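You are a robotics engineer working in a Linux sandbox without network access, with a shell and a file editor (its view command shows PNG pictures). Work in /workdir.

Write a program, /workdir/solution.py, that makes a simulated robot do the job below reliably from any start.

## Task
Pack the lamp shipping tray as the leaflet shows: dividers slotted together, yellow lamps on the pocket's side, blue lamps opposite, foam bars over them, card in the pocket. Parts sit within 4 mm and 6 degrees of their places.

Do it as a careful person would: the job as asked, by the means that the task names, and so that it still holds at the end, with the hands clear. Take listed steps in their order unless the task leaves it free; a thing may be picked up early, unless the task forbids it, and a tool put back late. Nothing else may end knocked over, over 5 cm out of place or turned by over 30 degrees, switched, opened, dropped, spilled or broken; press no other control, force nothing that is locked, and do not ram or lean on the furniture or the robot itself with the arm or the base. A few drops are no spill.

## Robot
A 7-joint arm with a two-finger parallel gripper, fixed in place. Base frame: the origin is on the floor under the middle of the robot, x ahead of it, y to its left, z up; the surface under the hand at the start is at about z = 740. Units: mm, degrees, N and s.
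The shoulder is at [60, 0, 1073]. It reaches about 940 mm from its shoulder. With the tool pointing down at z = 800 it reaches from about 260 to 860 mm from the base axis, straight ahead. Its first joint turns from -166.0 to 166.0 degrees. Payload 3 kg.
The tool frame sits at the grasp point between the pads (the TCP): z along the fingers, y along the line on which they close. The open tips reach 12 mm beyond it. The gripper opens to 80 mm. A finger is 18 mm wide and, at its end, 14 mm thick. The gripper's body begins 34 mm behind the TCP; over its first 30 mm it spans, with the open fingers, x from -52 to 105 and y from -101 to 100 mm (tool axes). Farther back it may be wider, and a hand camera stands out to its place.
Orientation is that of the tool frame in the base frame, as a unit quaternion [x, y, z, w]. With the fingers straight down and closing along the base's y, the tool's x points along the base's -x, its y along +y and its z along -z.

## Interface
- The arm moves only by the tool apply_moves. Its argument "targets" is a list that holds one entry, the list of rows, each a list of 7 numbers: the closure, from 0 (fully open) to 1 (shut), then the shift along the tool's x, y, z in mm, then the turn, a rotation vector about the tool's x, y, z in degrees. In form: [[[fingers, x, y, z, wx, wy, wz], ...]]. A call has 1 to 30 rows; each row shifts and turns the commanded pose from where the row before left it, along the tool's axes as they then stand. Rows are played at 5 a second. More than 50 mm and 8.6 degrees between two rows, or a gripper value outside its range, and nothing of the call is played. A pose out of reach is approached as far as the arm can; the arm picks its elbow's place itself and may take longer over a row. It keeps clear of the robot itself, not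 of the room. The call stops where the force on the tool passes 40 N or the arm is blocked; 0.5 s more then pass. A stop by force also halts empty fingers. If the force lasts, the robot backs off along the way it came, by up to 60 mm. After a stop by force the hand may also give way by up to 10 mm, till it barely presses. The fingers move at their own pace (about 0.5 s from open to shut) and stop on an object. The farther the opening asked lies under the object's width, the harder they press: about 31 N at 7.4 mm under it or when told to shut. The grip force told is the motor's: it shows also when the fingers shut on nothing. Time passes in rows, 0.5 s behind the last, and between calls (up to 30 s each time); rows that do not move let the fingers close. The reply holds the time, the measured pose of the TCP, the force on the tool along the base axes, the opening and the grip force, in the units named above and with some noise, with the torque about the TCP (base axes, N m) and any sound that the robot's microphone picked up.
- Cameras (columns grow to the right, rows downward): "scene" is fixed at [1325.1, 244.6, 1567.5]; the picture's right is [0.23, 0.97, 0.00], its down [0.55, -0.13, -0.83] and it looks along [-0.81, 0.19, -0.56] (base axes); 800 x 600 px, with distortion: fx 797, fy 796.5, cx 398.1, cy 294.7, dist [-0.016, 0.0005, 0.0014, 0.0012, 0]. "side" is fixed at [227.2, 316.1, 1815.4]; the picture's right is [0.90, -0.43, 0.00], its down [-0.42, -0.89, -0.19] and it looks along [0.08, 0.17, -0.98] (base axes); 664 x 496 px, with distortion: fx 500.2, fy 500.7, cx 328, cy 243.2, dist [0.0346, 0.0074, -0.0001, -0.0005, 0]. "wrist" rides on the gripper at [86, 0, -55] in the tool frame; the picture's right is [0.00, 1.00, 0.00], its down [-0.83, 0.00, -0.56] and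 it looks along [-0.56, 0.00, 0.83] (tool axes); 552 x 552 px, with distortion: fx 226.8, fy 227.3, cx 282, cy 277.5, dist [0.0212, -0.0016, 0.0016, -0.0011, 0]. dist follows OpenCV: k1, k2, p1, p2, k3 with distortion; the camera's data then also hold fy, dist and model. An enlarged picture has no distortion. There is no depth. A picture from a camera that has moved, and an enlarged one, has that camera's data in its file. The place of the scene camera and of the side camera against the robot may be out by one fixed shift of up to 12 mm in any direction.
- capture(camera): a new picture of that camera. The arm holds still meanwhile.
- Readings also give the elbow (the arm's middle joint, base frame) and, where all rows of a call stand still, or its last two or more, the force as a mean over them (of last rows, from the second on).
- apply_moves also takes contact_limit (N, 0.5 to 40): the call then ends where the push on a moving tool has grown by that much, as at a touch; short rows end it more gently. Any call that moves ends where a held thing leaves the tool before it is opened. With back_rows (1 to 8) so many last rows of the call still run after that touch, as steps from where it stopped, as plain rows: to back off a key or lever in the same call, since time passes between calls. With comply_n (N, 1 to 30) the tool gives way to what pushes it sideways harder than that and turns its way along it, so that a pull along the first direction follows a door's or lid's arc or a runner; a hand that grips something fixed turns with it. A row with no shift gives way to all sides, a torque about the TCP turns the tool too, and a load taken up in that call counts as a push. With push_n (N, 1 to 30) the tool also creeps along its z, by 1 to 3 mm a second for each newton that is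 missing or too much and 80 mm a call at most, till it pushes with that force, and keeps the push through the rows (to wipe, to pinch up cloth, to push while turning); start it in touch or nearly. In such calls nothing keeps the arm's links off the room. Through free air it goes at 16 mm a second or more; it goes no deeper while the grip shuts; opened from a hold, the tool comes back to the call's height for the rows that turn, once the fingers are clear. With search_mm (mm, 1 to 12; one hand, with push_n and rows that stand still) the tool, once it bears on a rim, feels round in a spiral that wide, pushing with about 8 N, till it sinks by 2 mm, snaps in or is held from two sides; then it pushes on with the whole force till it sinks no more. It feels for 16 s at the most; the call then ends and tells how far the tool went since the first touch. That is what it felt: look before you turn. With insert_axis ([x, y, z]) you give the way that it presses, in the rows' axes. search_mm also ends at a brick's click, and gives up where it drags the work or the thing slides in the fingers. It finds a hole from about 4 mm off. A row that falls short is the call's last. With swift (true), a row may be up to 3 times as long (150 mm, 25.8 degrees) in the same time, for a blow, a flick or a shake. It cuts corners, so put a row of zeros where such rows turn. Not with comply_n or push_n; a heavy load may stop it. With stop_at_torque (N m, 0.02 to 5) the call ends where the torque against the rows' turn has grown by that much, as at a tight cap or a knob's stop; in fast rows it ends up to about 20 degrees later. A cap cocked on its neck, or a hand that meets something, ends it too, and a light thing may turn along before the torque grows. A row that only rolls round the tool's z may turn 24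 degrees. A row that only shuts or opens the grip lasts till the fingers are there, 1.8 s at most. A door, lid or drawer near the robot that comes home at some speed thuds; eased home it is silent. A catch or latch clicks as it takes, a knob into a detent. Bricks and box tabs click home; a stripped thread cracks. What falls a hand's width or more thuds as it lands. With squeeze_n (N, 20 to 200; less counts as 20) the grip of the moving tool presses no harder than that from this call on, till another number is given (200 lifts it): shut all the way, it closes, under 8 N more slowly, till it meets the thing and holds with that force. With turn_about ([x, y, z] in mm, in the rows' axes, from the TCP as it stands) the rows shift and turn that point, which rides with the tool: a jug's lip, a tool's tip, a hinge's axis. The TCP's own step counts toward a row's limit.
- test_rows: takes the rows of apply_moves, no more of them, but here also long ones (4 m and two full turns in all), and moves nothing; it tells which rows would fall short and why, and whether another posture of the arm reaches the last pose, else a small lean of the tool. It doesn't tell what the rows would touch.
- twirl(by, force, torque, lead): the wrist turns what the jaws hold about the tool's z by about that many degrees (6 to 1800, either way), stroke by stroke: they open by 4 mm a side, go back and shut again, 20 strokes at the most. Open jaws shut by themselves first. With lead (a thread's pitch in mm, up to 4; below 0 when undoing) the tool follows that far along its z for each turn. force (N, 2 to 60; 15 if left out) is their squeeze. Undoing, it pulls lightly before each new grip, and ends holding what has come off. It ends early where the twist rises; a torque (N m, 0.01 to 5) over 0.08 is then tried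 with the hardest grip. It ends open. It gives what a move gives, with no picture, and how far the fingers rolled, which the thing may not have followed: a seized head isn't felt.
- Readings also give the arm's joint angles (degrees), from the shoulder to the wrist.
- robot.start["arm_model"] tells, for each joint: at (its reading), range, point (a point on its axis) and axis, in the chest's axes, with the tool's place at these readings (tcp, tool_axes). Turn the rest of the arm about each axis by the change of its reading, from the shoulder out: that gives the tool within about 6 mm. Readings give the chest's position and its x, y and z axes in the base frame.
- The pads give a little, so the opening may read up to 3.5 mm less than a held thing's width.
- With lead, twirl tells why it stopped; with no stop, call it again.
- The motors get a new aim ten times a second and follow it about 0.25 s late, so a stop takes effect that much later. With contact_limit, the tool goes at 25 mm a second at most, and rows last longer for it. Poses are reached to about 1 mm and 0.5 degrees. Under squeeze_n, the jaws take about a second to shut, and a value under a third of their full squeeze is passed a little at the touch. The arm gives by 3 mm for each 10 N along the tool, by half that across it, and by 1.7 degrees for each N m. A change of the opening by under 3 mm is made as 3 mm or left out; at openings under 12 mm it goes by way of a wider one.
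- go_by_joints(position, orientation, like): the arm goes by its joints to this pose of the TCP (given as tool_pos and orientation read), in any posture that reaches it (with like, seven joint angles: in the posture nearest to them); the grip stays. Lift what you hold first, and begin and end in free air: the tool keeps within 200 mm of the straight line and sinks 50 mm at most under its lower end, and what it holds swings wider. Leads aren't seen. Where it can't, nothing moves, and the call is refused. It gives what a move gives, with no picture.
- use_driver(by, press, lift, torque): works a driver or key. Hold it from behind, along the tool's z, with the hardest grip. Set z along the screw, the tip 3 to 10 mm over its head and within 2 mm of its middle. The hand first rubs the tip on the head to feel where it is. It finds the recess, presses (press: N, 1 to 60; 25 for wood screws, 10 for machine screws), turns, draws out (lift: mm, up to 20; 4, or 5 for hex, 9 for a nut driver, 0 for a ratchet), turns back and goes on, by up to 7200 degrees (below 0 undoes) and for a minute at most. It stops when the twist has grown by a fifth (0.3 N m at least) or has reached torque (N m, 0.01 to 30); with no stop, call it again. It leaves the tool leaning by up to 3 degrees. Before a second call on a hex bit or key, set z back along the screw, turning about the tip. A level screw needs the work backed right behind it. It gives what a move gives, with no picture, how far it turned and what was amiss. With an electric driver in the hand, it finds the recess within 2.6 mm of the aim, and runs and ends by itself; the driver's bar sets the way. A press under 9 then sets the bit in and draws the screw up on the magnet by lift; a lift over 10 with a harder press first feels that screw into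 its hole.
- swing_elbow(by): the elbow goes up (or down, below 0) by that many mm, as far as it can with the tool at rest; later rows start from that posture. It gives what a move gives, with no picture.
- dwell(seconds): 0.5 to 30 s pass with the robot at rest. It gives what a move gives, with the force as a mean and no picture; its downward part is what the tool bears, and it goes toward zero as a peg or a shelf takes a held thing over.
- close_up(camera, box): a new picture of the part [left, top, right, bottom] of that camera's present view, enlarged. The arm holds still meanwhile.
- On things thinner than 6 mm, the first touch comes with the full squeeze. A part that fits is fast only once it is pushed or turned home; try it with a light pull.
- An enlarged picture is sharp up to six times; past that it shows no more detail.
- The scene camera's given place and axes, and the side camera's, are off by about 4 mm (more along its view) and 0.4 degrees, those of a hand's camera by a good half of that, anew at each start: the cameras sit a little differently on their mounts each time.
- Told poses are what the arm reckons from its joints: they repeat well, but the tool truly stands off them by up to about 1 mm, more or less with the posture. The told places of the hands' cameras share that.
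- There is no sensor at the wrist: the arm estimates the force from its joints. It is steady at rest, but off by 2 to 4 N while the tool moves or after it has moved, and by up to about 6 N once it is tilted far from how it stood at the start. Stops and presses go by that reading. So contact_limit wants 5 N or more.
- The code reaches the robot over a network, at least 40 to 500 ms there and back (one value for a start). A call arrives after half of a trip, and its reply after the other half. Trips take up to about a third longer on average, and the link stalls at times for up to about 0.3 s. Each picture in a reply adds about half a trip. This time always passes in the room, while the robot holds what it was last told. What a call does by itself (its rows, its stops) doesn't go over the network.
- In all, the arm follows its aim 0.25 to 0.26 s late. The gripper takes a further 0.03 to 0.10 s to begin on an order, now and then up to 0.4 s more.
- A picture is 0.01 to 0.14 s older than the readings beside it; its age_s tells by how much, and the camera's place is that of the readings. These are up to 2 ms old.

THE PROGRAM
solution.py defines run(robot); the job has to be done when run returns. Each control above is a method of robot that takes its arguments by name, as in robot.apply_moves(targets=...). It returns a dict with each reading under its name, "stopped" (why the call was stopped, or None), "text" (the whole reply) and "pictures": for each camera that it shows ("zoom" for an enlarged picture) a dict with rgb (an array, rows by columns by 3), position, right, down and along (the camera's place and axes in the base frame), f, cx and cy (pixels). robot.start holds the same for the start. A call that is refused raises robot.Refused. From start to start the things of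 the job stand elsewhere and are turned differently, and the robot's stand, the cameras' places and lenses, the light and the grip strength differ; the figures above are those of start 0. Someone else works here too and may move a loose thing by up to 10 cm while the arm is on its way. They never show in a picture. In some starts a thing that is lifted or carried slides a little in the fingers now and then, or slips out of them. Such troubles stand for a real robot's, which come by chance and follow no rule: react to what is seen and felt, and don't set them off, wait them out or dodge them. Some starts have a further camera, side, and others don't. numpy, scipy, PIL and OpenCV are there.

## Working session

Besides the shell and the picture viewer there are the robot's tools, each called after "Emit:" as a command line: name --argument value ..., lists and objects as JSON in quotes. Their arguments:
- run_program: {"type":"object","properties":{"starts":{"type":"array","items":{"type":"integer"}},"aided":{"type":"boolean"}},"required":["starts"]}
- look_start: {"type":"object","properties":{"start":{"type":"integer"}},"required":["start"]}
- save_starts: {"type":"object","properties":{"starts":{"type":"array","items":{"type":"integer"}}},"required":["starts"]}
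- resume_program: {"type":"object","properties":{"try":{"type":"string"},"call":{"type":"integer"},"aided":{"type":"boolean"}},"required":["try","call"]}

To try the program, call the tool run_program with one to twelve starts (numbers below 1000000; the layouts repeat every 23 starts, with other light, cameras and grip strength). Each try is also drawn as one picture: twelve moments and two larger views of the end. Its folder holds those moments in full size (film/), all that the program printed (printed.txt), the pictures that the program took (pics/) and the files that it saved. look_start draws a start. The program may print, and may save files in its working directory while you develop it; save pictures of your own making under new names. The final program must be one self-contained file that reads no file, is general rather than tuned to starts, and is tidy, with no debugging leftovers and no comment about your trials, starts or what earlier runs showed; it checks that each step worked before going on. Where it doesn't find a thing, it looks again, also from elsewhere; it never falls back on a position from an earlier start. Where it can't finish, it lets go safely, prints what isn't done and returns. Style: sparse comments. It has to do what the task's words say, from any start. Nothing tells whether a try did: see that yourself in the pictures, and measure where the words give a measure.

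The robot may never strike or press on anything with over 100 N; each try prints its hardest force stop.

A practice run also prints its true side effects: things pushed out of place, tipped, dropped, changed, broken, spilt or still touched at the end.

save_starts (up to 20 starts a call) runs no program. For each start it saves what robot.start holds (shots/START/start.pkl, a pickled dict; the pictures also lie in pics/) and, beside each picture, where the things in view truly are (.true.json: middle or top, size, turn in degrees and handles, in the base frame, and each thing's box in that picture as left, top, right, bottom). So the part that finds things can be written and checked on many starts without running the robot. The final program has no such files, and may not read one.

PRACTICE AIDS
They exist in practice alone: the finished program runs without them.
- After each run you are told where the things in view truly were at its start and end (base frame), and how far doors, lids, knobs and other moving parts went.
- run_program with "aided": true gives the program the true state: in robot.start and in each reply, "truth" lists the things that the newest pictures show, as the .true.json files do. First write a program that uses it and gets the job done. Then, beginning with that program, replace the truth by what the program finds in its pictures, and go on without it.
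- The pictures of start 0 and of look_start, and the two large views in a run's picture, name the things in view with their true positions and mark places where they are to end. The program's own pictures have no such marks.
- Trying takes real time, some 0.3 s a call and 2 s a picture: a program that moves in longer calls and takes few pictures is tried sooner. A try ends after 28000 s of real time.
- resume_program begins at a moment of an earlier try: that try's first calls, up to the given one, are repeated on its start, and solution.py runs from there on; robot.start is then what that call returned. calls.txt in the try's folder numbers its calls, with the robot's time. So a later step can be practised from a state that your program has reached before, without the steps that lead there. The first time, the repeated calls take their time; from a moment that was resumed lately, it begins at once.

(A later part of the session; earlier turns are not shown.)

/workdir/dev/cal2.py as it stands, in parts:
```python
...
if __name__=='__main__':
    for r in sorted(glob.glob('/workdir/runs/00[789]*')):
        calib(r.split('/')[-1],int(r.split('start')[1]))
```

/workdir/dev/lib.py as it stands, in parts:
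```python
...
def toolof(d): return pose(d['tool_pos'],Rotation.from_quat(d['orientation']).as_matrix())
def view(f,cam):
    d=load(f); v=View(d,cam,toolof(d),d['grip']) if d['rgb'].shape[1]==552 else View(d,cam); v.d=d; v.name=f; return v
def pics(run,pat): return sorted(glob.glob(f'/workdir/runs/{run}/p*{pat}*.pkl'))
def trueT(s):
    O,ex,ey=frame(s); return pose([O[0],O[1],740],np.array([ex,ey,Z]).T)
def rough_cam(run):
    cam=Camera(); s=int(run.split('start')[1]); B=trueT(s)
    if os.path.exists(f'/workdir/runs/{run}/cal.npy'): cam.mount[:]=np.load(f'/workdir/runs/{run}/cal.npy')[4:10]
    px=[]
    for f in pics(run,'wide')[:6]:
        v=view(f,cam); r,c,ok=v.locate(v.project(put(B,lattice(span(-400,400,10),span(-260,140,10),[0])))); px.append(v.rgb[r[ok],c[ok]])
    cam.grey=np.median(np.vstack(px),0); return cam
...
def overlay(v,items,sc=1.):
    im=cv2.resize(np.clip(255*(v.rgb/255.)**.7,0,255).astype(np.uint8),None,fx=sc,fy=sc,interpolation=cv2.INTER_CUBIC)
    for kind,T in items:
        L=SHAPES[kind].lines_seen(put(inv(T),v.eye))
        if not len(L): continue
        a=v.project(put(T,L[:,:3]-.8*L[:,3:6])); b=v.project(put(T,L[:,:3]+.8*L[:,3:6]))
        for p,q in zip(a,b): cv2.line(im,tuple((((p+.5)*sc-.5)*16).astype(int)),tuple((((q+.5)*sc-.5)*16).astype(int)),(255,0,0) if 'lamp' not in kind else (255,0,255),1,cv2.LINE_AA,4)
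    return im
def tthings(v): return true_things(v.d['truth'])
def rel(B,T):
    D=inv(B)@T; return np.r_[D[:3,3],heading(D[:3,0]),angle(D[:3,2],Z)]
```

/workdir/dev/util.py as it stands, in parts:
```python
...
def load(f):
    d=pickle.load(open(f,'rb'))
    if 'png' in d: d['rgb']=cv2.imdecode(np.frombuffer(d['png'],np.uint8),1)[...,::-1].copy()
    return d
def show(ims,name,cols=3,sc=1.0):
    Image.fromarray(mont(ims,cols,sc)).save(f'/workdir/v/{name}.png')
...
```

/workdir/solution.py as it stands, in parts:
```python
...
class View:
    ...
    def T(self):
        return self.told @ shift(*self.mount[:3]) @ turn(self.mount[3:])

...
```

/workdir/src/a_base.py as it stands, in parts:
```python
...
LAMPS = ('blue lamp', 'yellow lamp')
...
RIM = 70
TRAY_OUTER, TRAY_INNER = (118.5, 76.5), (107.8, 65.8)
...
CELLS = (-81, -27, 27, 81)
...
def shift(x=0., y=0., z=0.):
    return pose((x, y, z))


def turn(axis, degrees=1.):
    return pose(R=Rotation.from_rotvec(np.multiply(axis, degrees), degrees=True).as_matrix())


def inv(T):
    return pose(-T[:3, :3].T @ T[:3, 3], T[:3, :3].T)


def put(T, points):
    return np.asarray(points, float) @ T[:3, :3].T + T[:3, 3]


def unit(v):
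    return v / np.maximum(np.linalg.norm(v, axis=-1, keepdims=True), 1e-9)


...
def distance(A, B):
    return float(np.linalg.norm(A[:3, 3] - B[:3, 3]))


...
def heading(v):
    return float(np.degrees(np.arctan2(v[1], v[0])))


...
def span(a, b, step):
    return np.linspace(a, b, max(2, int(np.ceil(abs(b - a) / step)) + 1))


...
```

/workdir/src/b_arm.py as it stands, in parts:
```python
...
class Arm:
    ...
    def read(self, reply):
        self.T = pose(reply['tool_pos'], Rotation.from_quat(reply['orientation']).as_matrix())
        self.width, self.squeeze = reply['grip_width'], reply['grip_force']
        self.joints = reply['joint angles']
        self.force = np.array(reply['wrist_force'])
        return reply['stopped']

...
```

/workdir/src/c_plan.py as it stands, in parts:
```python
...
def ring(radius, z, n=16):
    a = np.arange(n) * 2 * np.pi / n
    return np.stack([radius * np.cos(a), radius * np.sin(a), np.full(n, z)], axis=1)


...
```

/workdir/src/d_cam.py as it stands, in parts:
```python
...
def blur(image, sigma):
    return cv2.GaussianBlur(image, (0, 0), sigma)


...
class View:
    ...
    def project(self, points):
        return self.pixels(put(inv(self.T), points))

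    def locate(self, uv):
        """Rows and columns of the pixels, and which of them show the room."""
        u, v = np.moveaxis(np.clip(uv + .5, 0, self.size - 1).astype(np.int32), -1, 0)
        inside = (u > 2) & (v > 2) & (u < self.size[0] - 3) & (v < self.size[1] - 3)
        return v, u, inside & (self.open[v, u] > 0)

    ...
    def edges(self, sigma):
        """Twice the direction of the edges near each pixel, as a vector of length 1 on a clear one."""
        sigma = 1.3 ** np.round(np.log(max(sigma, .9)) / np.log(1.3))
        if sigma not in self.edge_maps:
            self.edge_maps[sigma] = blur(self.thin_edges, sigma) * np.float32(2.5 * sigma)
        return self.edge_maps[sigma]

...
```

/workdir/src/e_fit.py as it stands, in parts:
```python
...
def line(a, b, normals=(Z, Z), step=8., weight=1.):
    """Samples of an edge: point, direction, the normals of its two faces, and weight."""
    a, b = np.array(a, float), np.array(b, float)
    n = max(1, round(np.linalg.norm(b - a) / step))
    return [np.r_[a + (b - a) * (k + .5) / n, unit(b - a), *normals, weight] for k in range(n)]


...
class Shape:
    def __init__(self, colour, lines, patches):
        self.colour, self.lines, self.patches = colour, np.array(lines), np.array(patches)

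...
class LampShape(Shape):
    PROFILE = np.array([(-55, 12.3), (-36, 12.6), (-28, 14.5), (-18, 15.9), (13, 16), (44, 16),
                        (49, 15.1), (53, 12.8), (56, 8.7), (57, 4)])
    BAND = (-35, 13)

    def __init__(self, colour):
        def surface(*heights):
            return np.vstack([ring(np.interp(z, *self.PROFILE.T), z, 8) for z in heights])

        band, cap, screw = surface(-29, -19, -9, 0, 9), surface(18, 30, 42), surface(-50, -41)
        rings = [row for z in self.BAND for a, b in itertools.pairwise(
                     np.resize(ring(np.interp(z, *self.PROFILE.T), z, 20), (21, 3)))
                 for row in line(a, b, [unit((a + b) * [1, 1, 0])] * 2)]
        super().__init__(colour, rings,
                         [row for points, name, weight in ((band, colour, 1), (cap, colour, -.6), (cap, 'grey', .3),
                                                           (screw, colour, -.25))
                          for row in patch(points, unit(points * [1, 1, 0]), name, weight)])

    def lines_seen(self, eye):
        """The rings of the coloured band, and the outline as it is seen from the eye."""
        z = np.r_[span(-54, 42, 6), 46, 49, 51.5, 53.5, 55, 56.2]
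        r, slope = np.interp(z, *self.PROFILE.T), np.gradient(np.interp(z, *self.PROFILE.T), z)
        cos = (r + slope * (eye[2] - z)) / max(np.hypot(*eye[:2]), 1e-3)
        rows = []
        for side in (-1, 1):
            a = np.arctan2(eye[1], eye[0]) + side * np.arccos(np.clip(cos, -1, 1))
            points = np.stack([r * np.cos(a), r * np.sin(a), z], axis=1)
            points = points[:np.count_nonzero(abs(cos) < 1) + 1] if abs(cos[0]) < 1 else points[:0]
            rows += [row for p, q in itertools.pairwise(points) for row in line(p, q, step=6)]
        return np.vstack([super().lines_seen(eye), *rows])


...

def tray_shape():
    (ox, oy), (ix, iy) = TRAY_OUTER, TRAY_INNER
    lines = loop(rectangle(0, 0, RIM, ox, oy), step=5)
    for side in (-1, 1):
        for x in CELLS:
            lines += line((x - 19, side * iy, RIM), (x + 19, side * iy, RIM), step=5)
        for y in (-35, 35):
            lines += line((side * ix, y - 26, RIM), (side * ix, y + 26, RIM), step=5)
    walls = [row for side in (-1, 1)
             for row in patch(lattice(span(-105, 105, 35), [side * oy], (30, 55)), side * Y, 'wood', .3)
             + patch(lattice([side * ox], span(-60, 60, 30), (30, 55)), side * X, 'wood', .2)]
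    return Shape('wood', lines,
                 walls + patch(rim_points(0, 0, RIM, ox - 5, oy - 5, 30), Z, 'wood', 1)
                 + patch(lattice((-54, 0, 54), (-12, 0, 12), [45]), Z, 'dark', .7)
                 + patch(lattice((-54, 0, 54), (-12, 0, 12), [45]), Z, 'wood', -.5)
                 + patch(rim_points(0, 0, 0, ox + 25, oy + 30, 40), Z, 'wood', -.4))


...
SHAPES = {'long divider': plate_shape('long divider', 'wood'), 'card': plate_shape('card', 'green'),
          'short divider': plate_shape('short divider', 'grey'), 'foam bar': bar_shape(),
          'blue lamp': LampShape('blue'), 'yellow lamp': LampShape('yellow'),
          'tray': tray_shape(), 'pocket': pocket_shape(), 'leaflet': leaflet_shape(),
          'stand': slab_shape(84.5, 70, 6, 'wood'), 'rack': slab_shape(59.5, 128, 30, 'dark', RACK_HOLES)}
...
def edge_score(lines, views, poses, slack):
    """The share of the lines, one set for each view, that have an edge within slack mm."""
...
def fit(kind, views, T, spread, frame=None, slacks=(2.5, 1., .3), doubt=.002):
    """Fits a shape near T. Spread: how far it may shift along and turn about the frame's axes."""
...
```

View /workdir/v/g1.png

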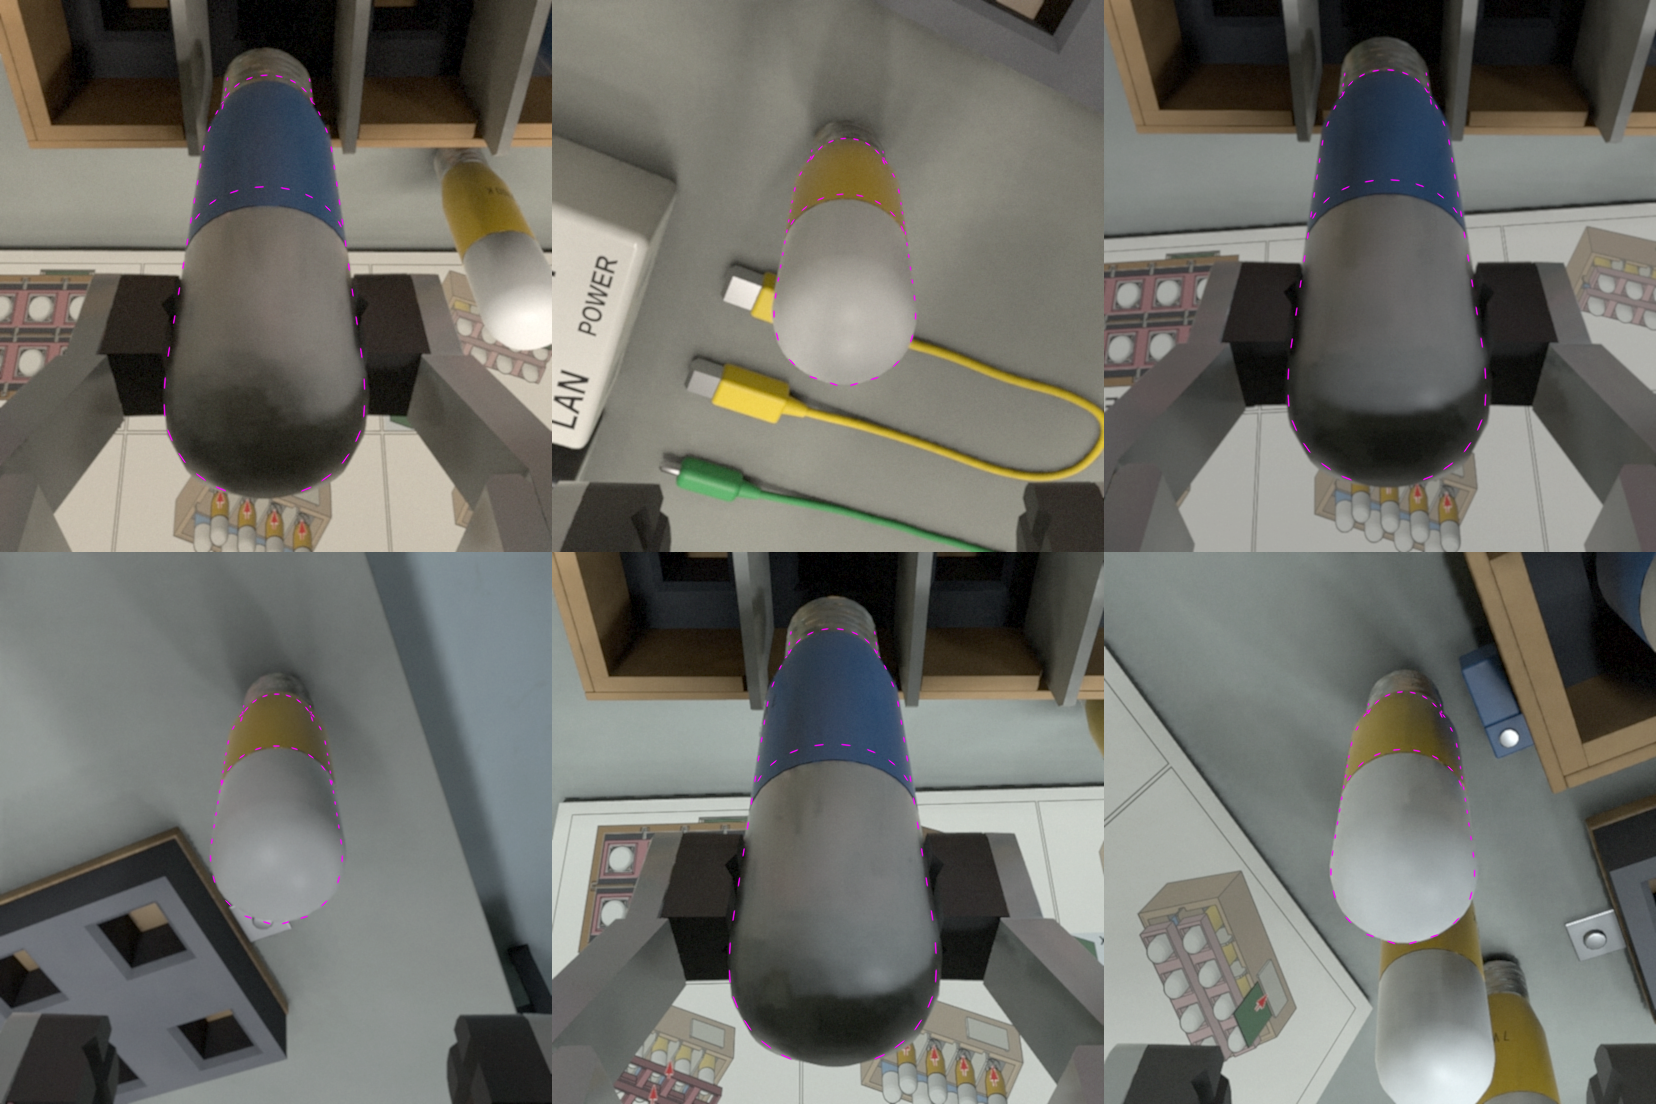

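```bash
cd /workdir; cat dev/fit0.py dev/tr.py; cd dev; python3 cal2.py; cat > g2.py <<'E'
from lib import *
ims=[]
for run in ('009_start7',):
    cam=rough_cam(run); c=np.load(f'/workdir/runs/{run}/cal.npy'); B=shift(c[0],c[1],c[2]-70)@turn(Z,c[3])
    for f in pics(run,'cal')+pics(run,'wide')[4:5]:
        v=view(f,cam)
        ims.append(overlay(v,[('tray',B),('pocket',B)]))
show(ims,'g1',3,1.0)
E
python3 g2.py
```

```text
from util import *
np.set_printoptions(suppress=True,linewidth=200)
from scipy.optimize import least_squares
def hits(cam,img,P,T,N,reach):
    uv=cam.project(P); t=cam.project(P+.5*T)-uv; t/=np.linalg.norm(t,axis=1,keepdims=True)
    n=np.stack([-t[:,1],t[:,0]],1); n*=np.sign(np.sum(n*(cam.project(P+.5*N)-uv),1))[:,None]
    s=np.arange(-reach-2,reach+2.01,.5)
    q=(uv[:,None,None]+s[None,:,None,None]*n[:,None,None]+np.arange(-2,3)[None,None,:,None]*t[:,None,None]).astype(np.float32)
    pr=cv2.remap(img,q[...,0].reshape(len(P),-1),q[...,1].reshape(len(P),-1),cv2.INTER_LINEAR,borderMode=cv2.BORDER_REPLICATE).reshape(len(P),len(s),5).mean(2)
    g=pr[:,:-4]-pr[:,4:]; s=s[2:-2]
    k=np.clip(np.argmax(g[:,1:-1],1)+1,1,len(s)-2); i=np.arange(len(P))
    a,b,c=g[i,k-1],g[i,k],g[i,k+1]
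    d=s[k]+.5*np.clip(.5*(a-c)/np.minimum(a-2*b+c,-1e-6),-1,1)
    h,w=img.shape[:2]
    ok=(uv[:,0]>reach+4)&(uv[:,0]<w-reach-4)&(uv[:,1]>reach+4)&(uv[:,1]<h-reach-4)&(b>8)
    return uv+d[:,None]*n,n,ok
def seg(a,b,N,step=3):
    a,b=np.array(a,float),np.array(b,float); L=np.linalg.norm(b-a); n=max(1,int(L/step))
    P=a+(b-a)*((np.arange(n)+.5)/n)[:,None]
    return np.hstack([P,np.tile((b-a)/L,(n,1)),np.tile(N,(n,1))])
def tray(d):
    ox,oy,ix,iy,g=d; E=[]
    for s in(-1,1):
        E+=[seg([-115,s*oy,0],[115,s*oy,0],[0,s,0]),seg([s*ox,-73,0],[s*ox,73,0],[s,0,0])]
        for x in(-81,-27,27,81): E.append(seg([x-19,s*iy,0],[x+19,s*iy,0],[0,-s,0]))
        for y in(-35,35): E.append(seg([s*ix,y-26,0],[s*ix,y+26,0],[-s,0,0]))
        for x in(-54,0,54):
            for t in(-1,1): E.append(seg([x+t*g,s*67,0],[x+t*g,s*72,0],[-t,0,0],2))
        for t in(-1,1): E.append(seg([s*109,t*g,0],[s*114,t*g,0],[0,-t,0],2))
    return np.vstack(E)
if __name__=='__main__':
    D='/workdir/runs/004_start0/'
    names=['z0','z1','z2','z3','z4','z5','z6','bz0']
    ds=[load(D+n+'.pkl') for n in names]
    fs=[d['rgb'][...,0].astype(np.float32)-d['rgb'][...,2] for d in ds]
    x=np.array([320,620,810,0, 0,0,0,0,0,0, 119,77,108,66,5.5],float)
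    def model(x):
        E=tray(x[10:]); R=Rot.from_euler('z',x[3],degrees=True).as_matrix()
        return E[:,:3]@R.T+x[:3],E[:,3:6]@R.T,E[:,6:]@R.T
    for reach in(8,4,3,2):
        H=[hits(Cam0(d,x[4:10]),f,*model(x),reach) for d,f in zip(ds,fs)]
        def res(x,sep=False):
            P=model(x)[0]
            r=[np.sum((Cam0(d,x[4:10]).project(P[ok])-h[ok])*n[ok],1) for d,(h,n,ok) in zip(ds,H)]
            return r if sep else np.concatenate(r+[[(x[2]-810)*0.01]])
        x=least_squares(res,x,loss='cauchy',f_scale=.5).x
        print(x.round(2),[round(float(np.median(abs(r))),2) for r in res(x,True)])
    np.save('/workdir/dev/fix0.npy',x[4:10])
import json,glob,sys
def truth(s):
    out={}
    for f in glob.glob(f'/workdir/shots/{s}/pics/*.true.json'):
        for t in json.load(open(f))['things']:
            out[(t['name'],tuple(t['centre']))]=t
    return sorted(out.values(),key=lambda t:t['name'])
if __name__=='__main__':
  for s in range(40):
    T=truth(s)
    o=[]
    for t in T:
        n=t['name']
        if 'lamp' in n and t.get('tilt')==0 and t['foot_top_z'][0] in(740,748): continue
        if 'short' in n and t.get('tilt')==0 and t['foot_top_z'][0]==746: continue
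        if 'size' not in t: o.append(n); continue
        o.append(f"{n[:9]} {[int(x) for x in t['centre']]} y{t['yaw']:.0f} t{t['tilt']} z{[int(x) for x in t['foot_top_z']]}"+('' if t.get('tilt')==0 else str(t['size'])))
    print(s,len(T),' | '.join(o))
import numpy as np
def frame(s):
    T=truth(s); card=[t for t in T if 'card' in t['name']][0]
    a=np.radians(card['yaw']-90); ex=np.array([np.cos(a),np.sin(a),0]); ey=np.array([-np.sin(a),np.cos(a),0])
    O=np.array(card['centre']); O[2]=0
    return O-179*ex+50*ey,ex,ey
007_start0 [ 0.45 -0.43  0.36 -0.41  1.45 -1.03  0.52  0.07 -0.09  0.26] [0.14, 0.23, 0.12, 0.42, 0.31]
008_start0 [ 0.35 -0.24  0.11 -0.62  2.07 -1.17  0.72  0.03 -0.27  0.39] [0.28, 0.29, 0.24, 0.3, 0.21]
008_start2 [ 0.22  0.4   0.14 -0.17 -0.31  1.53  0.17  0.19 -0.13  0.3 ] [0.2, 0.22, 0.24, 0.12, 0.28]
009_start11 [-0.41  0.29  0.37 -0.12  0.51  2.58 -1.42 -0.06 -0.19  0.36] [0.27, 0.19, 0.39, 0.17, 0.28]
009_start4 [-0.12 -0.74  0.42 -0.28  1.57  1.25 -0.62 -0.13 -0.08  0.43] [0.26, 0.28, 0.19, 0.24, 0.22]
009_start5 [-0.45 -0.09 -0.02  0.11 -4.25 -1.86  2.02 -0.23  0.22 -0.03] [0.23, 0.19, 0.14, 0.24, 0.17]
009_start6 [ 1.45 -0.84  0.08  0.71  0.62  0.75 -0.86  0.03  0.46 -0.56] [0.24, 0.27, 0.26, 0.78, 0.26]
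009_start7 [ 0.49  0.15  0.71 -0.41 -0.21  3.18  0.19 -0.09 -0.25  0.14] [0.72, 0.51, 0.26, 0.23, 0.24]
009_start9 [ 0.01 -0.01  0.38 -0.1   0.06  0.82  2.21  0.03  0.06  0.06] [0.14, 0.18, 0.11, 0.21, 0.16]
```

View /workdir/v/g1.png

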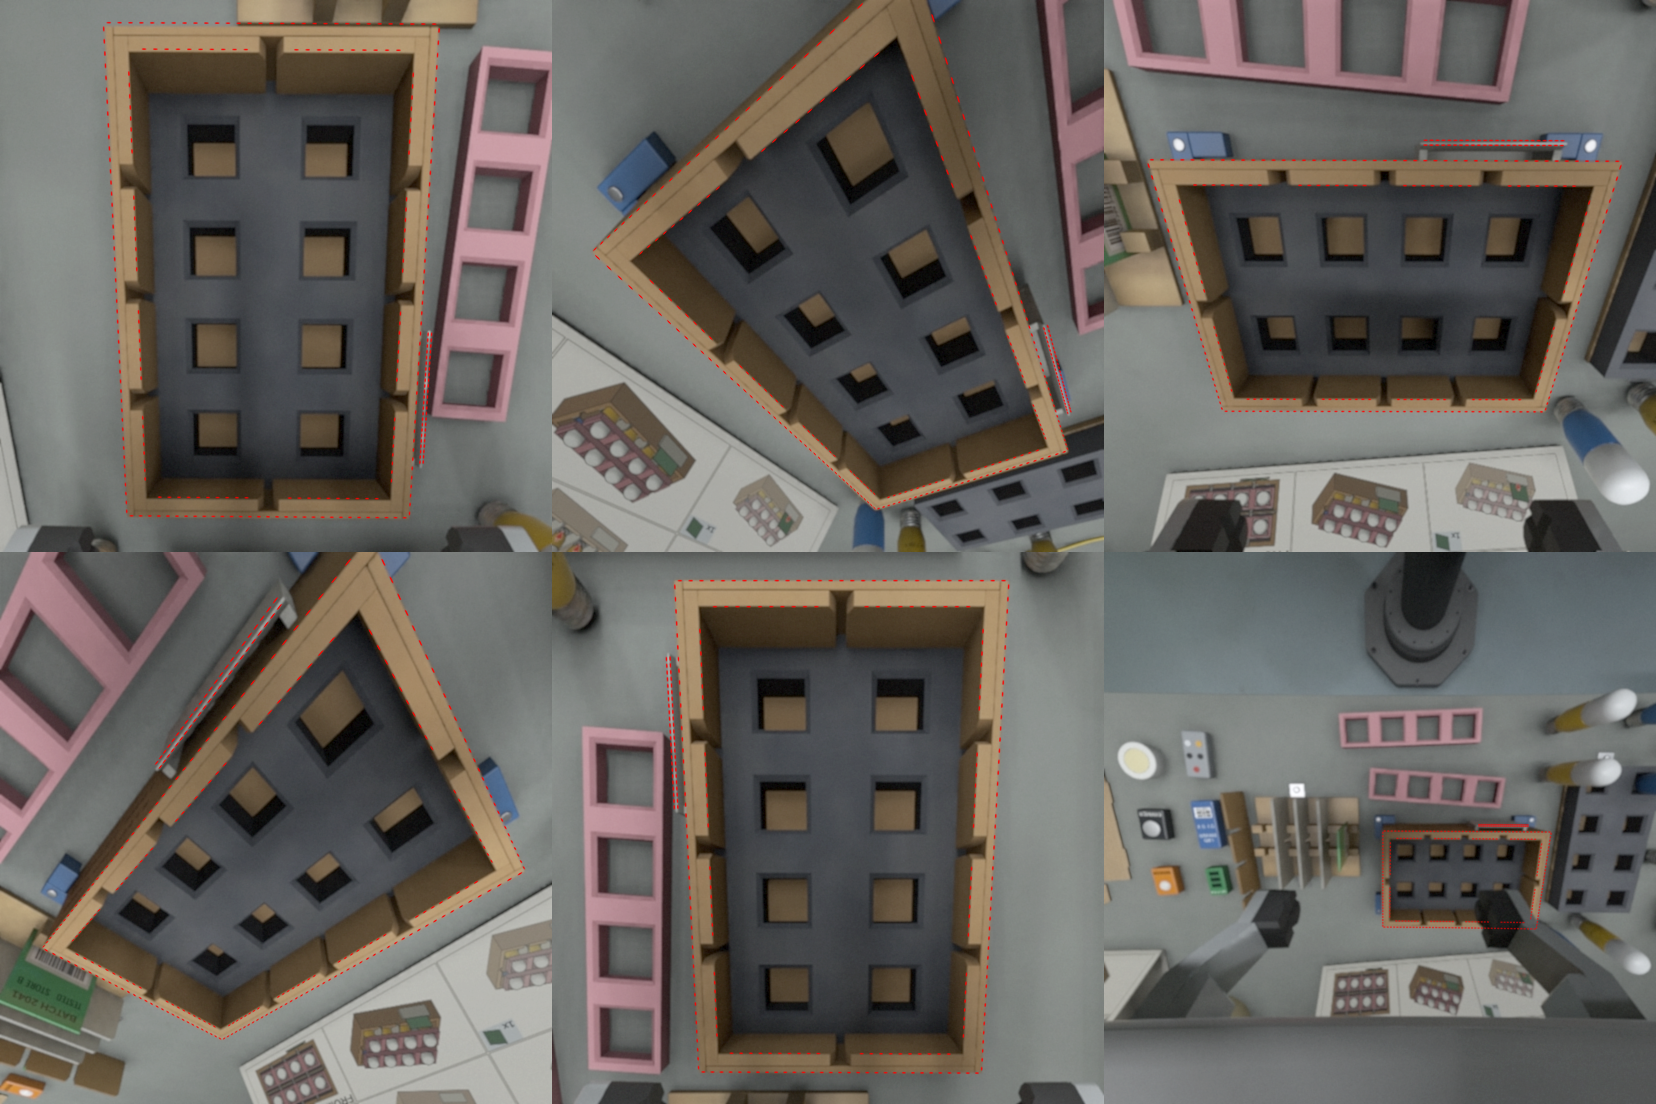

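```bash
cd /workdir; python3 - <<'E'
import re
s=open('src/e_fit.py').read()
old=s[s.index("def tray_shape():"):s.index("    walls = [row for side")]
new='''def tray_shape():
    (ox, oy), (ix, iy) = TRAY_OUTER, TRAY_INNER
    lines = []
    for side in (-1, 1):
        lines += line((-ox, side * oy, RIM), (ox, side * oy, RIM), (Z, side * Y), 6)
        lines += line((side * ox, -oy, RIM), (side * ox, oy, RIM), (Z, side * X), 6)
        for x in CELLS:
            lines += line((x - 19, side * iy, RIM), (x + 19, side * iy, RIM), (Z, -side * Y), 6)
        for y in (-35, 35):
            lines += line((side * ix, y - 26, RIM), (side * ix, y + 26, RIM), (Z, -side * X), 6)
'''
s=s.replace(old,new)
s+='''

def rim_hits(view, T, reach):
    """The tray's rim points that the view shows, their pixels, and the way across the edge per mm."""
    L = SHAPES['tray'].lines
    offsets = np.linspace(-reach, reach, 41)
    uv = view.project(put(T, L[:, None, :3] + offsets[:, None] * L[:, None, 9:12]))
    warmth = blur((view.rgb / view.camera.grey @ [1, 0, -1]).astype(np.float32), 1.)
    fall = -np.gradient(cv2.remap(warmth, uv.astype(np.float32), None, cv2.INTER_CUBIC), axis=1)
    weights = np.maximum(fall - .6 * fall.max(axis=1, keepdims=True), 1e-9)
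    hits = np.einsum('ij,ijk->ik', weights, uv) / weights.sum(axis=1)[:, None]
    across = unit(view.project(put(T, L[:, :3] + L[:, 3:6])) - uv[:, 20]) @ [[0, 1], [-1, 0]]
    across /= view.f[0] / np.linalg.norm(put(T, L[:, :3]) - view.eye, axis=1)[:, None]
    good = view.locate(uv)[2].all(axis=1) & (np.maximum(fall, 0).sum(axis=1) > .08)
    return L[good, :3], hits[good], across[good]


def calibrate(views, T):
    """Fits the tray's frame together with the hand camera's mount; also gives the misfit in mm."""
    camera = views[0].camera
    row = np.r_[np.zeros(4), camera.mount]

    def tray(row):
        return T @ shift(*row[:3]) @ turn(Z, row[3])

    def misfit(row):
        camera.mount = row[4:]
        return np.concatenate([np.sum((view.project(put(tray(row), points)) - hits) * across, axis=1)
                               for view, (points, hits, across) in zip(views, found)])

    for reach in (8, 5, 3.5, 3):
        found = [rim_hits(view, tray(row), reach) for view in views]
        row = least_squares(lambda row: np.r_[misfit(row), np.repeat(row[4:] / np.repeat([22, 2.5], 3), 60)],
                            row, loss='cauchy', f_scale=.15 * reach).x
    return tray(row), float(np.median(abs(misfit(row))))
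'''
open('src/e_fit.py','w').write(s)
E
cat > dev/g3.py <<'E'
from lib import *
for r in sorted(glob.glob('/workdir/runs/00[789]*')):
    run=r.split('/')[-1]; s=int(run.split('start')[1]); B=trueT(s)
    cam=rough_cam(run); cam.mount=np.zeros(6)
    vs=[view(f,cam) for f in pics(run,'cal')+pics(run,'wide')]
    t=time.time(); T,m=calibrate(vs,B@shift(2,-2,0)@turn(Z,1))
    print(run,rel(B,T)[:4],cam.mount,round(m,2),round(time.time()-t,1),np.array([np.median(abs(np.sum((v.project(put(T,p))-h)*a,1))) if len(p) else -1 for v in vs for p,h,a in [rim_hits(v,T,3)]]))
    np.save(f'/workdir/runs/{run}/cal.npy',np.r_[T[:3,3]+[0,0,70],heading(T[:3,0]),cam.mount])
E
cd dev; python3 g3.py
```

```text
007_start0 [ 0.49 -0.5   0.42  0.02] [ 1.07 -1.04  0.47  0.06  0.11 -0.14] 0.3 0.4 [0.12 0.28 0.12 0.21 0.26 0.65 0.88 0.78 0.49 0.47 0.76]
008_start0 [ 0.41 -0.33  0.28  0.03] [ 1.   -1.25  0.63  0.    0.13 -0.14] 0.32 0.4 [0.2  0.34 0.29 0.22 0.23 0.52 0.8  0.68 0.52 0.48 0.87]
008_start2 [-0.08  0.35  0.19 -0.01] [-0.46  0.99 -0.07  0.04 -0.05  0.16] 0.2 0.4 [0.19 0.16 0.12 0.12 0.24 0.21 0.33 0.32 0.31 0.23 0.35]
009_start11 [-0.2  -0.5   0.54  0.06] [ 0.53  2.19 -1.73 -0.19 -0.14  0.19] 0.24 0.5 [0.26 0.23 0.15 0.15 0.16 0.25 0.32 0.26 0.23 0.46 0.49]
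009_start4 [ 0.51 -0.68  0.66 -0.02] [ 1.43  1.22 -0.8  -0.18  0.03  0.17] 0.26 0.4 [0.22 0.23 0.11 0.18 0.17 0.33 0.46 0.44 0.44 0.46 0.48]
009_start5 [-0.19 -0.44  0.07  0.08] [-4.44 -2.19  1.83 -0.32  0.27  0.01] 0.23 0.4 [0.19 0.16 0.13 0.2  0.09 0.32 0.48 0.58 0.33 0.34 0.53]
009_start6 [ 1.47 -0.87  0.08  0.01] [ 1.55  0.71 -0.92 -0.    0.07  0.08] 0.33 0.4 [0.18 0.17 0.17 0.58 0.21 0.65 0.54 0.65 0.45 0.8  0.62]
009_start7 [ 0.18  0.37  0.72 -0.09] [-0.03  2.9   0.02 -0.15 -0.2  -0.16] 0.35 0.5 [0.32 0.43 0.16 0.18 0.19 0.63 0.58 0.55 0.55 0.52 0.72]
009_start9 [ 0.05 -0.07  0.51  0.03] [-0.02  0.73  2.07 -0.01  0.11 -0.06] 0.19 0.4 [0.1  0.12 0.09 0.12 0.14 0.3  0.53 0.52 0.35 0.45 0.75]
```

```bash
cd /workdir; python3 - <<'E'
s=open('src/e_fit.py').read()
s=s.replace("np.repeat(row[4:] / np.repeat([22, 2.5], 3), 60)],","row[4:] * np.repeat([.5, 4], 3)],")
open('src/e_fit.py','w').write(s)
E
cat > dev/g4.py <<'E'
from lib import *
data=[]
for run in ('009_start6','009_start7','009_start9','009_start11','008_start2'):
    cam=rough_cam(run)
    for c in ('blue','yellow'):
        for f,g in list(zip(pics(run,'pre_'+c),pics(run,'low_'+c)))[:2]:
            v,w=view(f,cam),view(g,cam); tool=toolof(w.d); kind=c+' lamp'
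            t=min([t for t in tthings(w) if t.kind==kind],key=lambda t:distance(t.T,tool))
            data.append((kind,[v,w],t.T))
# silhouette only fit, then scan rings
class Sil(LampShape):
    def lines_seen(self,eye):
        L=super().lines_seen(eye); return L[len(Shape.lines_seen(self,eye)):]
for k in LAMPS: SHAPES[k]=Sil(k.split()[0])
fits=[]
for kind,vs,T in data:
    F=fit(kind,vs,T,(2,2,0,0,0,0)); fits.append(F.T); print((F.T-T)[:2,3],round(F.edges,2),end=' | ')
print()
def ringscore(z,r):
    tot=[]
    for (kind,vs,_),T in zip(data,fits):
        P=np.resize(ring(r,z,40),(41,3)); L=np.array([row for a,b in itertools.pairwise(P) for row in line(a,b,[unit((a+b)*[1,1,0])]*2)])
        sh=Shape('blue',L,[[0]*8]); 
        tot.append(edge_score([sh.lines_seen(put(inv(T),v.eye)) for v in vs],vs,T[None],.3)[0])
    return np.mean(tot)
print([(z,round(ringscore(z,16),2)) for z in np.arange(12,20,.5)])
for r in (12.5,13,13.5,14,15): print(r,[(z,round(ringscore(z,r),2)) for z in np.arange(-38,-24,1.)])
for r in (10,11,12,13): print(r,[(z,round(ringscore(z,r),2)) for z in np.arange(-59,-50,1.)])
E
cd dev; python3 g4.py | sed 's/np.float64//g; s/np.float32//g'
```

```text
[0.78 1.08] 0.67 | [1.   0.38] 0.63 | [-0.5  -0.54] 0.67 | [ 0.1  -1.12] 0.67 | [1.01 0.4 ] 0.61 | [2.23 2.08] 0.7 | [0.4  2.17] 0.64 | [0.73 1.71] 0.59 | [1.07 1.04] 0.63 | [0.88 1.77] 0.75 | [0.4 2.1] 0.72 | [-0.25  1.01] 0.61 | [-0.61  0.1 ] 0.66 | [0.15 0.27] 0.63 | [-0.53  1.34] 0.62 | [-1.42  1.82] 0.55 | 
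[((12.0), (0.11)), ((12.5), (0.11)), ((13.0), (0.12)), ((13.5), (0.12)), ((14.0), (0.14)), ((14.5), (0.17)), ((15.0), (0.22)), ((15.5), (0.29)), ((16.0), (0.38)), ((16.5), (0.47)), ((17.0), (0.5)), ((17.5), (0.48)), ((18.0), (0.43)), ((18.5), (0.42)), ((19.0), (0.41)), ((19.5), (0.37))]
12.5 [((-38.0), (0.22)), ((-37.0), (0.25)), ((-36.0), (0.32)), ((-35.0), (0.44)), ((-34.0), (0.47)), ((-33.0), (0.37)), ((-32.0), (0.29)), ((-31.0), (0.23)), ((-30.0), (0.16)), ((-29.0), (0.1)), ((-28.0), (0.08)), ((-27.0), (0.07)), ((-26.0), (0.07)), ((-25.0), (0.06))]
13 [((-38.0), (0.21)), ((-37.0), (0.21)), ((-36.0), (0.23)), ((-35.0), (0.28)), ((-34.0), (0.41)), ((-33.0), (0.5)), ((-32.0), (0.42)), ((-31.0), (0.34)), ((-30.0), (0.28)), ((-29.0), (0.21)), ((-28.0), (0.14)), ((-27.0), (0.09)), ((-26.0), (0.07)), ((-25.0), (0.06))]
13.5 [((-38.0), (0.2)), ((-37.0), (0.2)), ((-36.0), (0.2)), ((-35.0), (0.2)), ((-34.0), (0.24)), ((-33.0), (0.36)), ((-32.0), (0.49)), ((-31.0), (0.47)), ((-30.0), (0.39)), ((-29.0), (0.35)), ((-28.0), (0.28)), ((-27.0), (0.19)), ((-26.0), (0.12)), ((-25.0), (0.08))]
14 [((-38.0), (0.17)), ((-37.0), (0.18)), ((-36.0), (0.18)), ((-35.0), (0.17)), ((-34.0), (0.17)), ((-33.0), (0.2)), ((-32.0), (0.29)), ((-31.0), (0.43)), ((-30.0), (0.48)), ((-29.0), (0.44)), ((-28.0), (0.41)), ((-27.0), (0.35)), ((-26.0), (0.26)), ((-25.0), (0.17))]
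15 [((-38.0), (0.15)), ((-37.0), (0.13)), ((-36.0), (0.13)), ((-35.0), (0.13)), ((-34.0), (0.13)), ((-33.0), (0.13)), ((-32.0), (0.13)), ((-31.0), (0.13)), ((-30.0), (0.16)), ((-29.0), (0.26)), ((-28.0), (0.36)), ((-27.0), (0.4)), ((-26.0), (0.43)), ((-25.0), (0.45))]
10 [((-59.0), (0.27)), ((-58.0), (0.24)), ((-57.0), (0.22)), ((-56.0), (0.21)), ((-55.0), (0.19)), ((-54.0), (0.17)), ((-53.0), (0.15)), ((-52.0), (0.15)), ((-51.0), (0.15))]
11 [((-59.0), (0.34)), ((-58.0), (0.35)), ((-57.0), (0.35)), ((-56.0), (0.32)), ((-55.0), (0.27)), ((-54.0), (0.24)), ((-53.0), (0.23)), ((-52.0), (0.2)), ((-51.0), (0.17))]
12 [((-59.0), (0.26)), ((-58.0), (0.29)), ((-57.0), (0.31)), ((-56.0), (0.35)), ((-55.0), (0.39)), ((-54.0), (0.4)), ((-53.0), (0.36)), ((-52.0), (0.32)), ((-51.0), (0.3))]
13 [((-59.0), (0.16)), ((-58.0), (0.19)), ((-57.0), (0.21)), ((-56.0), (0.23)), ((-55.0), (0.24)), ((-54.0), (0.25)), ((-53.0), (0.3)), ((-52.0), (0.36)), ((-51.0), (0.37))]
```

```bash
cd /workdir; cat > dev/g5.py <<'E'
from lib import *
from scipy.optimize import minimize
data=[]
for run in ('009_start6','009_start7','009_start9','009_start11','008_start2','009_start5'):
    cam=rough_cam(run)
    for c in ('blue','yellow'):
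        for pat in ('pre_','low_','hand_'):
          for f in pics(run,pat+c)[:3]:
            w=view(f,cam); tool=toolof(w.d); kind=c+' lamp'
            t=min([t for t in tthings(w) if t.kind==kind],key=lambda t:distance(t.T,tool))
            if t.raw['tilt']>0: continue
            # silhouette offsets
            L=SHAPES[kind].lines_seen(put(inv(t.T),w.eye)); L=L[len(Shape.lines_seen(SHAPES[kind],put(inv(t.T),w.eye))):]
            eye=put(inv(t.T),w.eye); n=unit(np.cross(L[:,3:6],unit(L[:,:3]-eye))); n*=np.sign(np.sum(n*(L[:,:3]-[0,0,1]*np.clip(L[:,2:3],-50,41)),1))[:,None]
            s=np.linspace(-3,3,61); uv=w.project(put(t.T,L[:,None,:3]+s[:,None]*n[:,None]))
            e=cv2.remap(w.edges(1),uv.astype(np.float32),None,cv2.INTER_LINEAR)
            d=unit(w.project(put(t.T,L[:,:3]+L[:,3:6]))-uv[:,30]); sup=np.maximum(e[...,0]*(d[:,1:]**2-d[:,:1]**2)-2*e[...,1]*d[:,:1]*d[:,1:],0)
            ok=w.locate(uv)[2].all(1)
            for z,p in zip(L[ok,2],sup[ok]): data.append((pat,round(z,1),p))
            del w
s=np.linspace(-3,3,61)
for pat in ('pre_','low_','hand_'):
    print(pat,[(z,round(s[np.argmax(np.mean([p for a,b,p in data if a==pat and b==z],0))],1),sum(1 for a,b,p in data if a==pat and b==z)) for z in sorted({b for a,b,p in data if a==pat})])
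E
cd dev; python3 g5.py | sed 's/np.float64//g; s/np.float32//g; s/[()]//g'
```

```text
pre_ [-51.0, -0.6, 72, -45.0, -0.9, 72, -39.0, -0.9, 72, -34.5, 0.6, 2, -33.0, -0.4, 70, -31.5, 2.4, 2, -28.5, 2.1, 2, -27.0, -1.1, 70, -25.5, -0.2, 2, -21.0, -0.5, 72, -15.0, -0.2, 72, -9.0, -0.1, 72, -3.0, -0.2, 72, 3.0, -0.2, 72, 9.0, -0.2, 72, 15.0, -0.1, 72, 21.0, -0.2, 72, 27.0, -0.4, 72, 33.0, -0.3, 72, 39.0, -0.2, 72, 44.0, 0.2, 72, 46.8, 0.4, 2, 47.5, 0.4, 70, 48.2, 1.7, 2, 49.6, 1.8, 2, 50.2, 0.8, 70, 50.9, 1.7, 2, 52.0, 1.5, 56, 52.5, 1.6, 14, 53.0, 1.5, 56, 54.2, 1.4, 6]
low_ [-51.0, -0.4, 60, -45.0, 0.0, 60, -39.0, -0.9, 60, -33.0, -0.5, 60, -27.0, -1.3, 60, -21.0, -0.6, 60, -15.0, -0.1, 60, -9.0, 0.0, 60, -3.0, -0.2, 60, 3.0, -0.1, 60, 9.0, -0.1, 60, 15.0, -0.2, 60, 21.0, -0.1, 60, 27.0, -0.1, 60, 33.0, -0.2, 60, 39.0, -0.1, 60, 44.0, 0.1, 60, 47.5, 0.5, 60, 49.6, 1.2, 2, 50.2, 0.9, 58, 50.9, 1.8, 2, 52.0, 1.2, 4, 52.5, 0.9, 54, 53.0, 1.3, 4, 54.2, 1.4, 58, 55.6, 1.0, 6]
hand_ [-51.0, 0.1, 50, -45.0, 0.1, 50, -39.0, 0.3, 50, -33.0, -1.3, 50, -27.0, -1.0, 50, -21.0, -0.4, 50, -15.0, 0.0, 50, -9.0, -0.4, 50, -3.0, -0.3, 50, 3.0, -0.4, 50, 9.0, -0.3, 50, 15.0, -0.6, 48, 52.0, 0.0, 2, 52.5, 1.7, 1, 53.0, -1.1, 2, 54.2, 1.0, 48, 55.6, 0.8, 42]
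```

```bash
cd /workdir; python3 - <<'E'
s=open('src/e_fit.py').read()
old=s[s.index("    PROFILE = np.array"):s.index("    def __init__(self, colour):\n        def surface")]
new='''    PROFILE = np.array([(-55, 12), (-36, 12), (-33, 12.9), (-27, 13.7), (-15, 15.9), (46, 16),
                        (50.5, 15.2), (53.5, 13.7), (56, 10.8), (57, 7)])
    BAND = (-33, 17)

'''
s=s.replace(old,new).replace("z = np.r_[span(-54, 42, 6), 46, 49, 51.5, 53.5, 55, 56.2]","z = np.r_[span(-54, 42, 6), 46, 49, 51.5, 53.5, 55, 56, 56.7]")
s=s.replace("surface(-29, -19, -9, 0, 9), surface(18, 30, 42), surface(-50, -41)","surface(-27, -17, -7, 3, 12), surface(24, 34, 45), surface(-50, -41)")
open('src/e_fit.py','w').write(s)
E
cd dev; python3 g5.py | sed 's/np.float64//g; s/np.float32//g; s/[()]//g' | cut -c 300-; cat > g6.py <<'E'
from lib import *
ims=[]
for run,pat,kind,k in (('009_start6','hand_short','short divider',0),('009_start7','pre_short','short divider',1),('009_start9','hand_long','long divider',0),('009_start7','hand_card','card',0),('009_start9','hand_foam','foam bar',0),('009_start9','post_foam','foam bar',0)):
    cam=rough_cam(run); f=pics(run,pat)[k]; v=view(f,cam); tool=toolof(v.d)
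    t=min([t for t in tthings(v) if t.kind==kind],key=lambda t:distance(t.T,tool))
    ims.append(overlay(v,[(kind,t.T)]))
show(ims,'g1',3,1.0)
E
python3 g6.py
```

```text
0.1, 72, 51.8, 1.1, 24, 52.0, 0.3, 42, 52.5, 1.8, 30, 53.0, 0.2, 42, 53.2, 1.1, 24, 54.2, -0.1, 50, 55.5, 0.2, 6]
1, 60, 52.0, -0.7, 2, 52.5, 0.1, 58, 53.0, 0.6, 2, 54.2, 0.1, 58, 55.2, 0.6, 6, 55.5, 0.3, 52, 55.8, -0.6, 6]
 9]
```

View /workdir/v/g1.png

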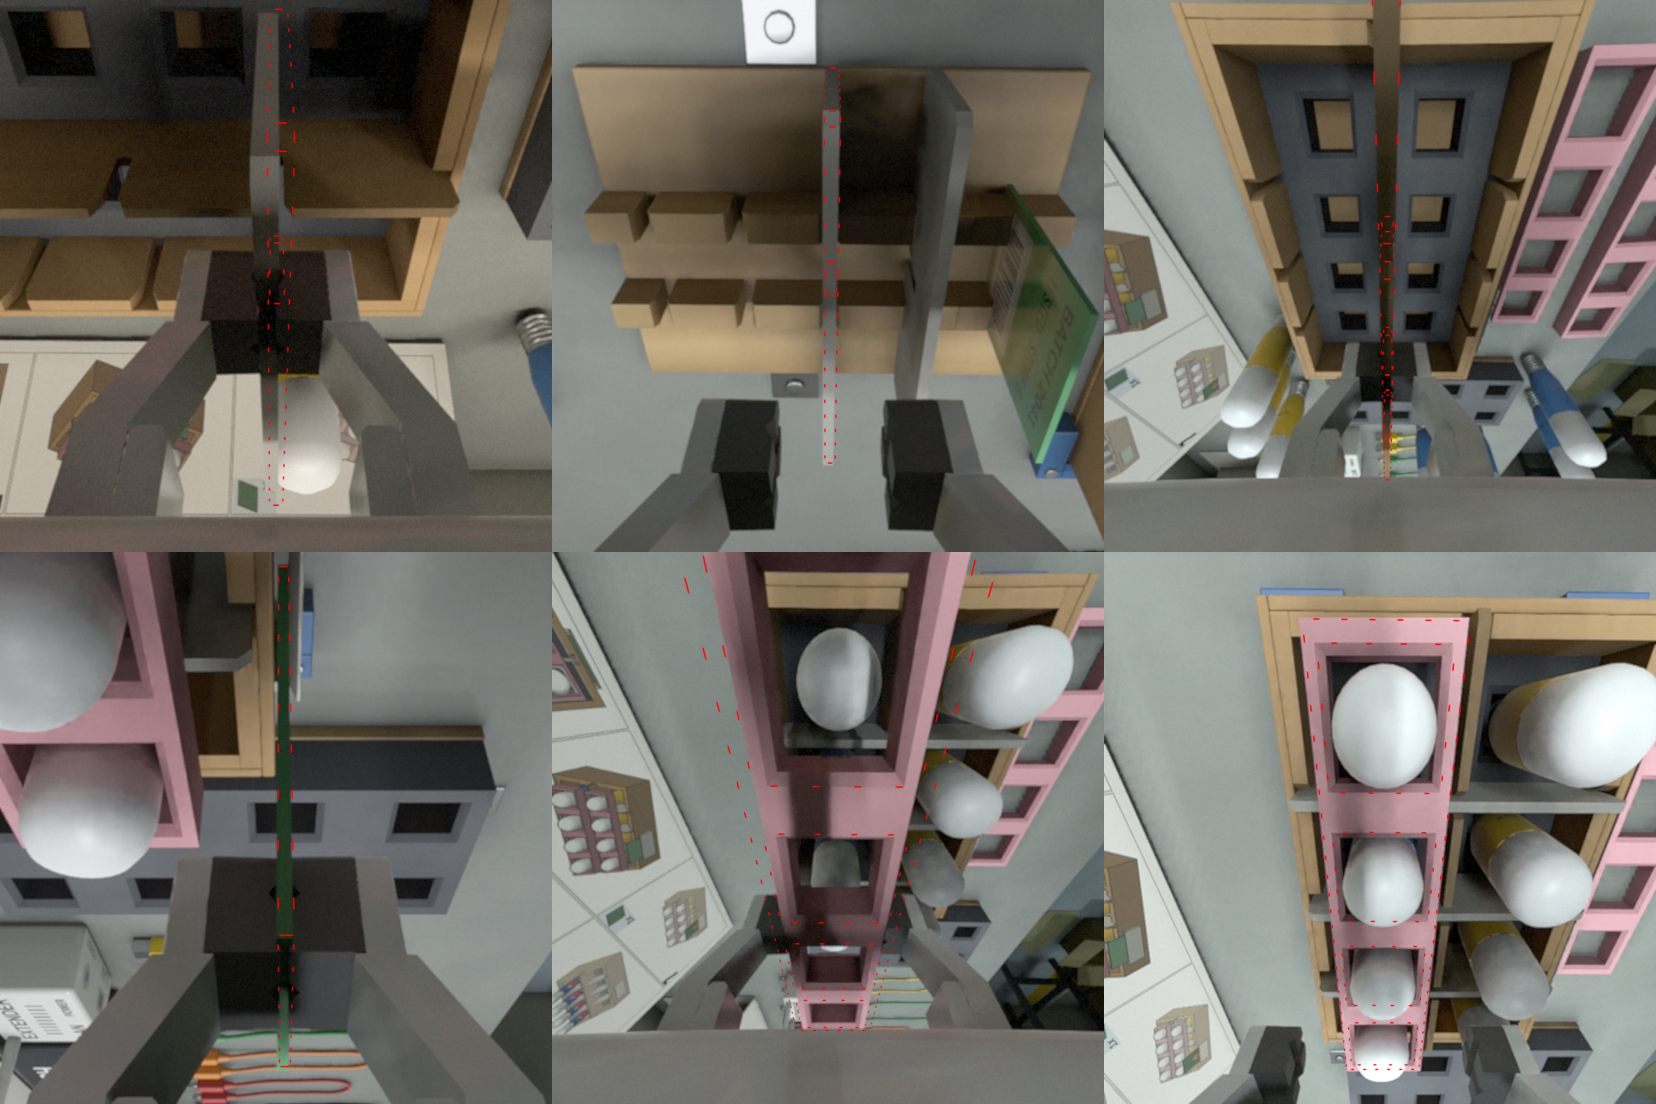

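```bash
cd /workdir/dev; ls ../runs/009_start4/*.pkl | tail -22 | xargs -n1 basename | tr '\n' ' '; cat > g7.py <<'E'
from lib import *
ims=[]
run='009_start4'; cam=rough_cam(run)
for f in pics(run,'lost')[:1]+pics(run,'scene')[:1]+pics(run,'pre_long')[:1]:
    v=view(f,cam); im=overlay(v,[])
    if im.shape[1]!=552: im=cv2.resize(im[324:600,400:676],(552,552),interpolation=cv2.INTER_CUBIC)
    ims.append(im)
run='009_start7'; cam=rough_cam(run)
for f in pics(run,'low_short')[:1]+pics(run,'post_short')[:1]+pics(run,'cal')[3:4]:
    v=view(f,cam); ims.append(overlay(v,[]))
ims[-1]=cv2.resize(ims[-1][400:552,:152],(552,552),interpolation=cv2.INTER_CUBIC)
show(ims,'g1',3,1.0)
E
python3 g7.py
```

```text
p062_post_yellow_lamp.pkl p063_pre_foam_bar.pkl p064_low_foam_bar.pkl p065_lost.pkl p066_scene.pkl p067_pre_foam_bar.pkl p068_low_foam_bar.pkl p069_hand_foam_bar.pkl p070_post_foam_bar.pkl p071_pre_foam_bar.pkl p072_low_foam_bar.pkl p073_hand_foam_bar.pkl p074_post_foam_bar.pkl p075_pre_foam_bar.pkl p076_low_foam_bar.pkl p077_hand_foam_bar.pkl p078_post_foam_bar.pkl p079_pre_card.pkl p080_low_card.pkl p081_hand_card.pkl p082_post_card.pkl p083_end.pkl 
```

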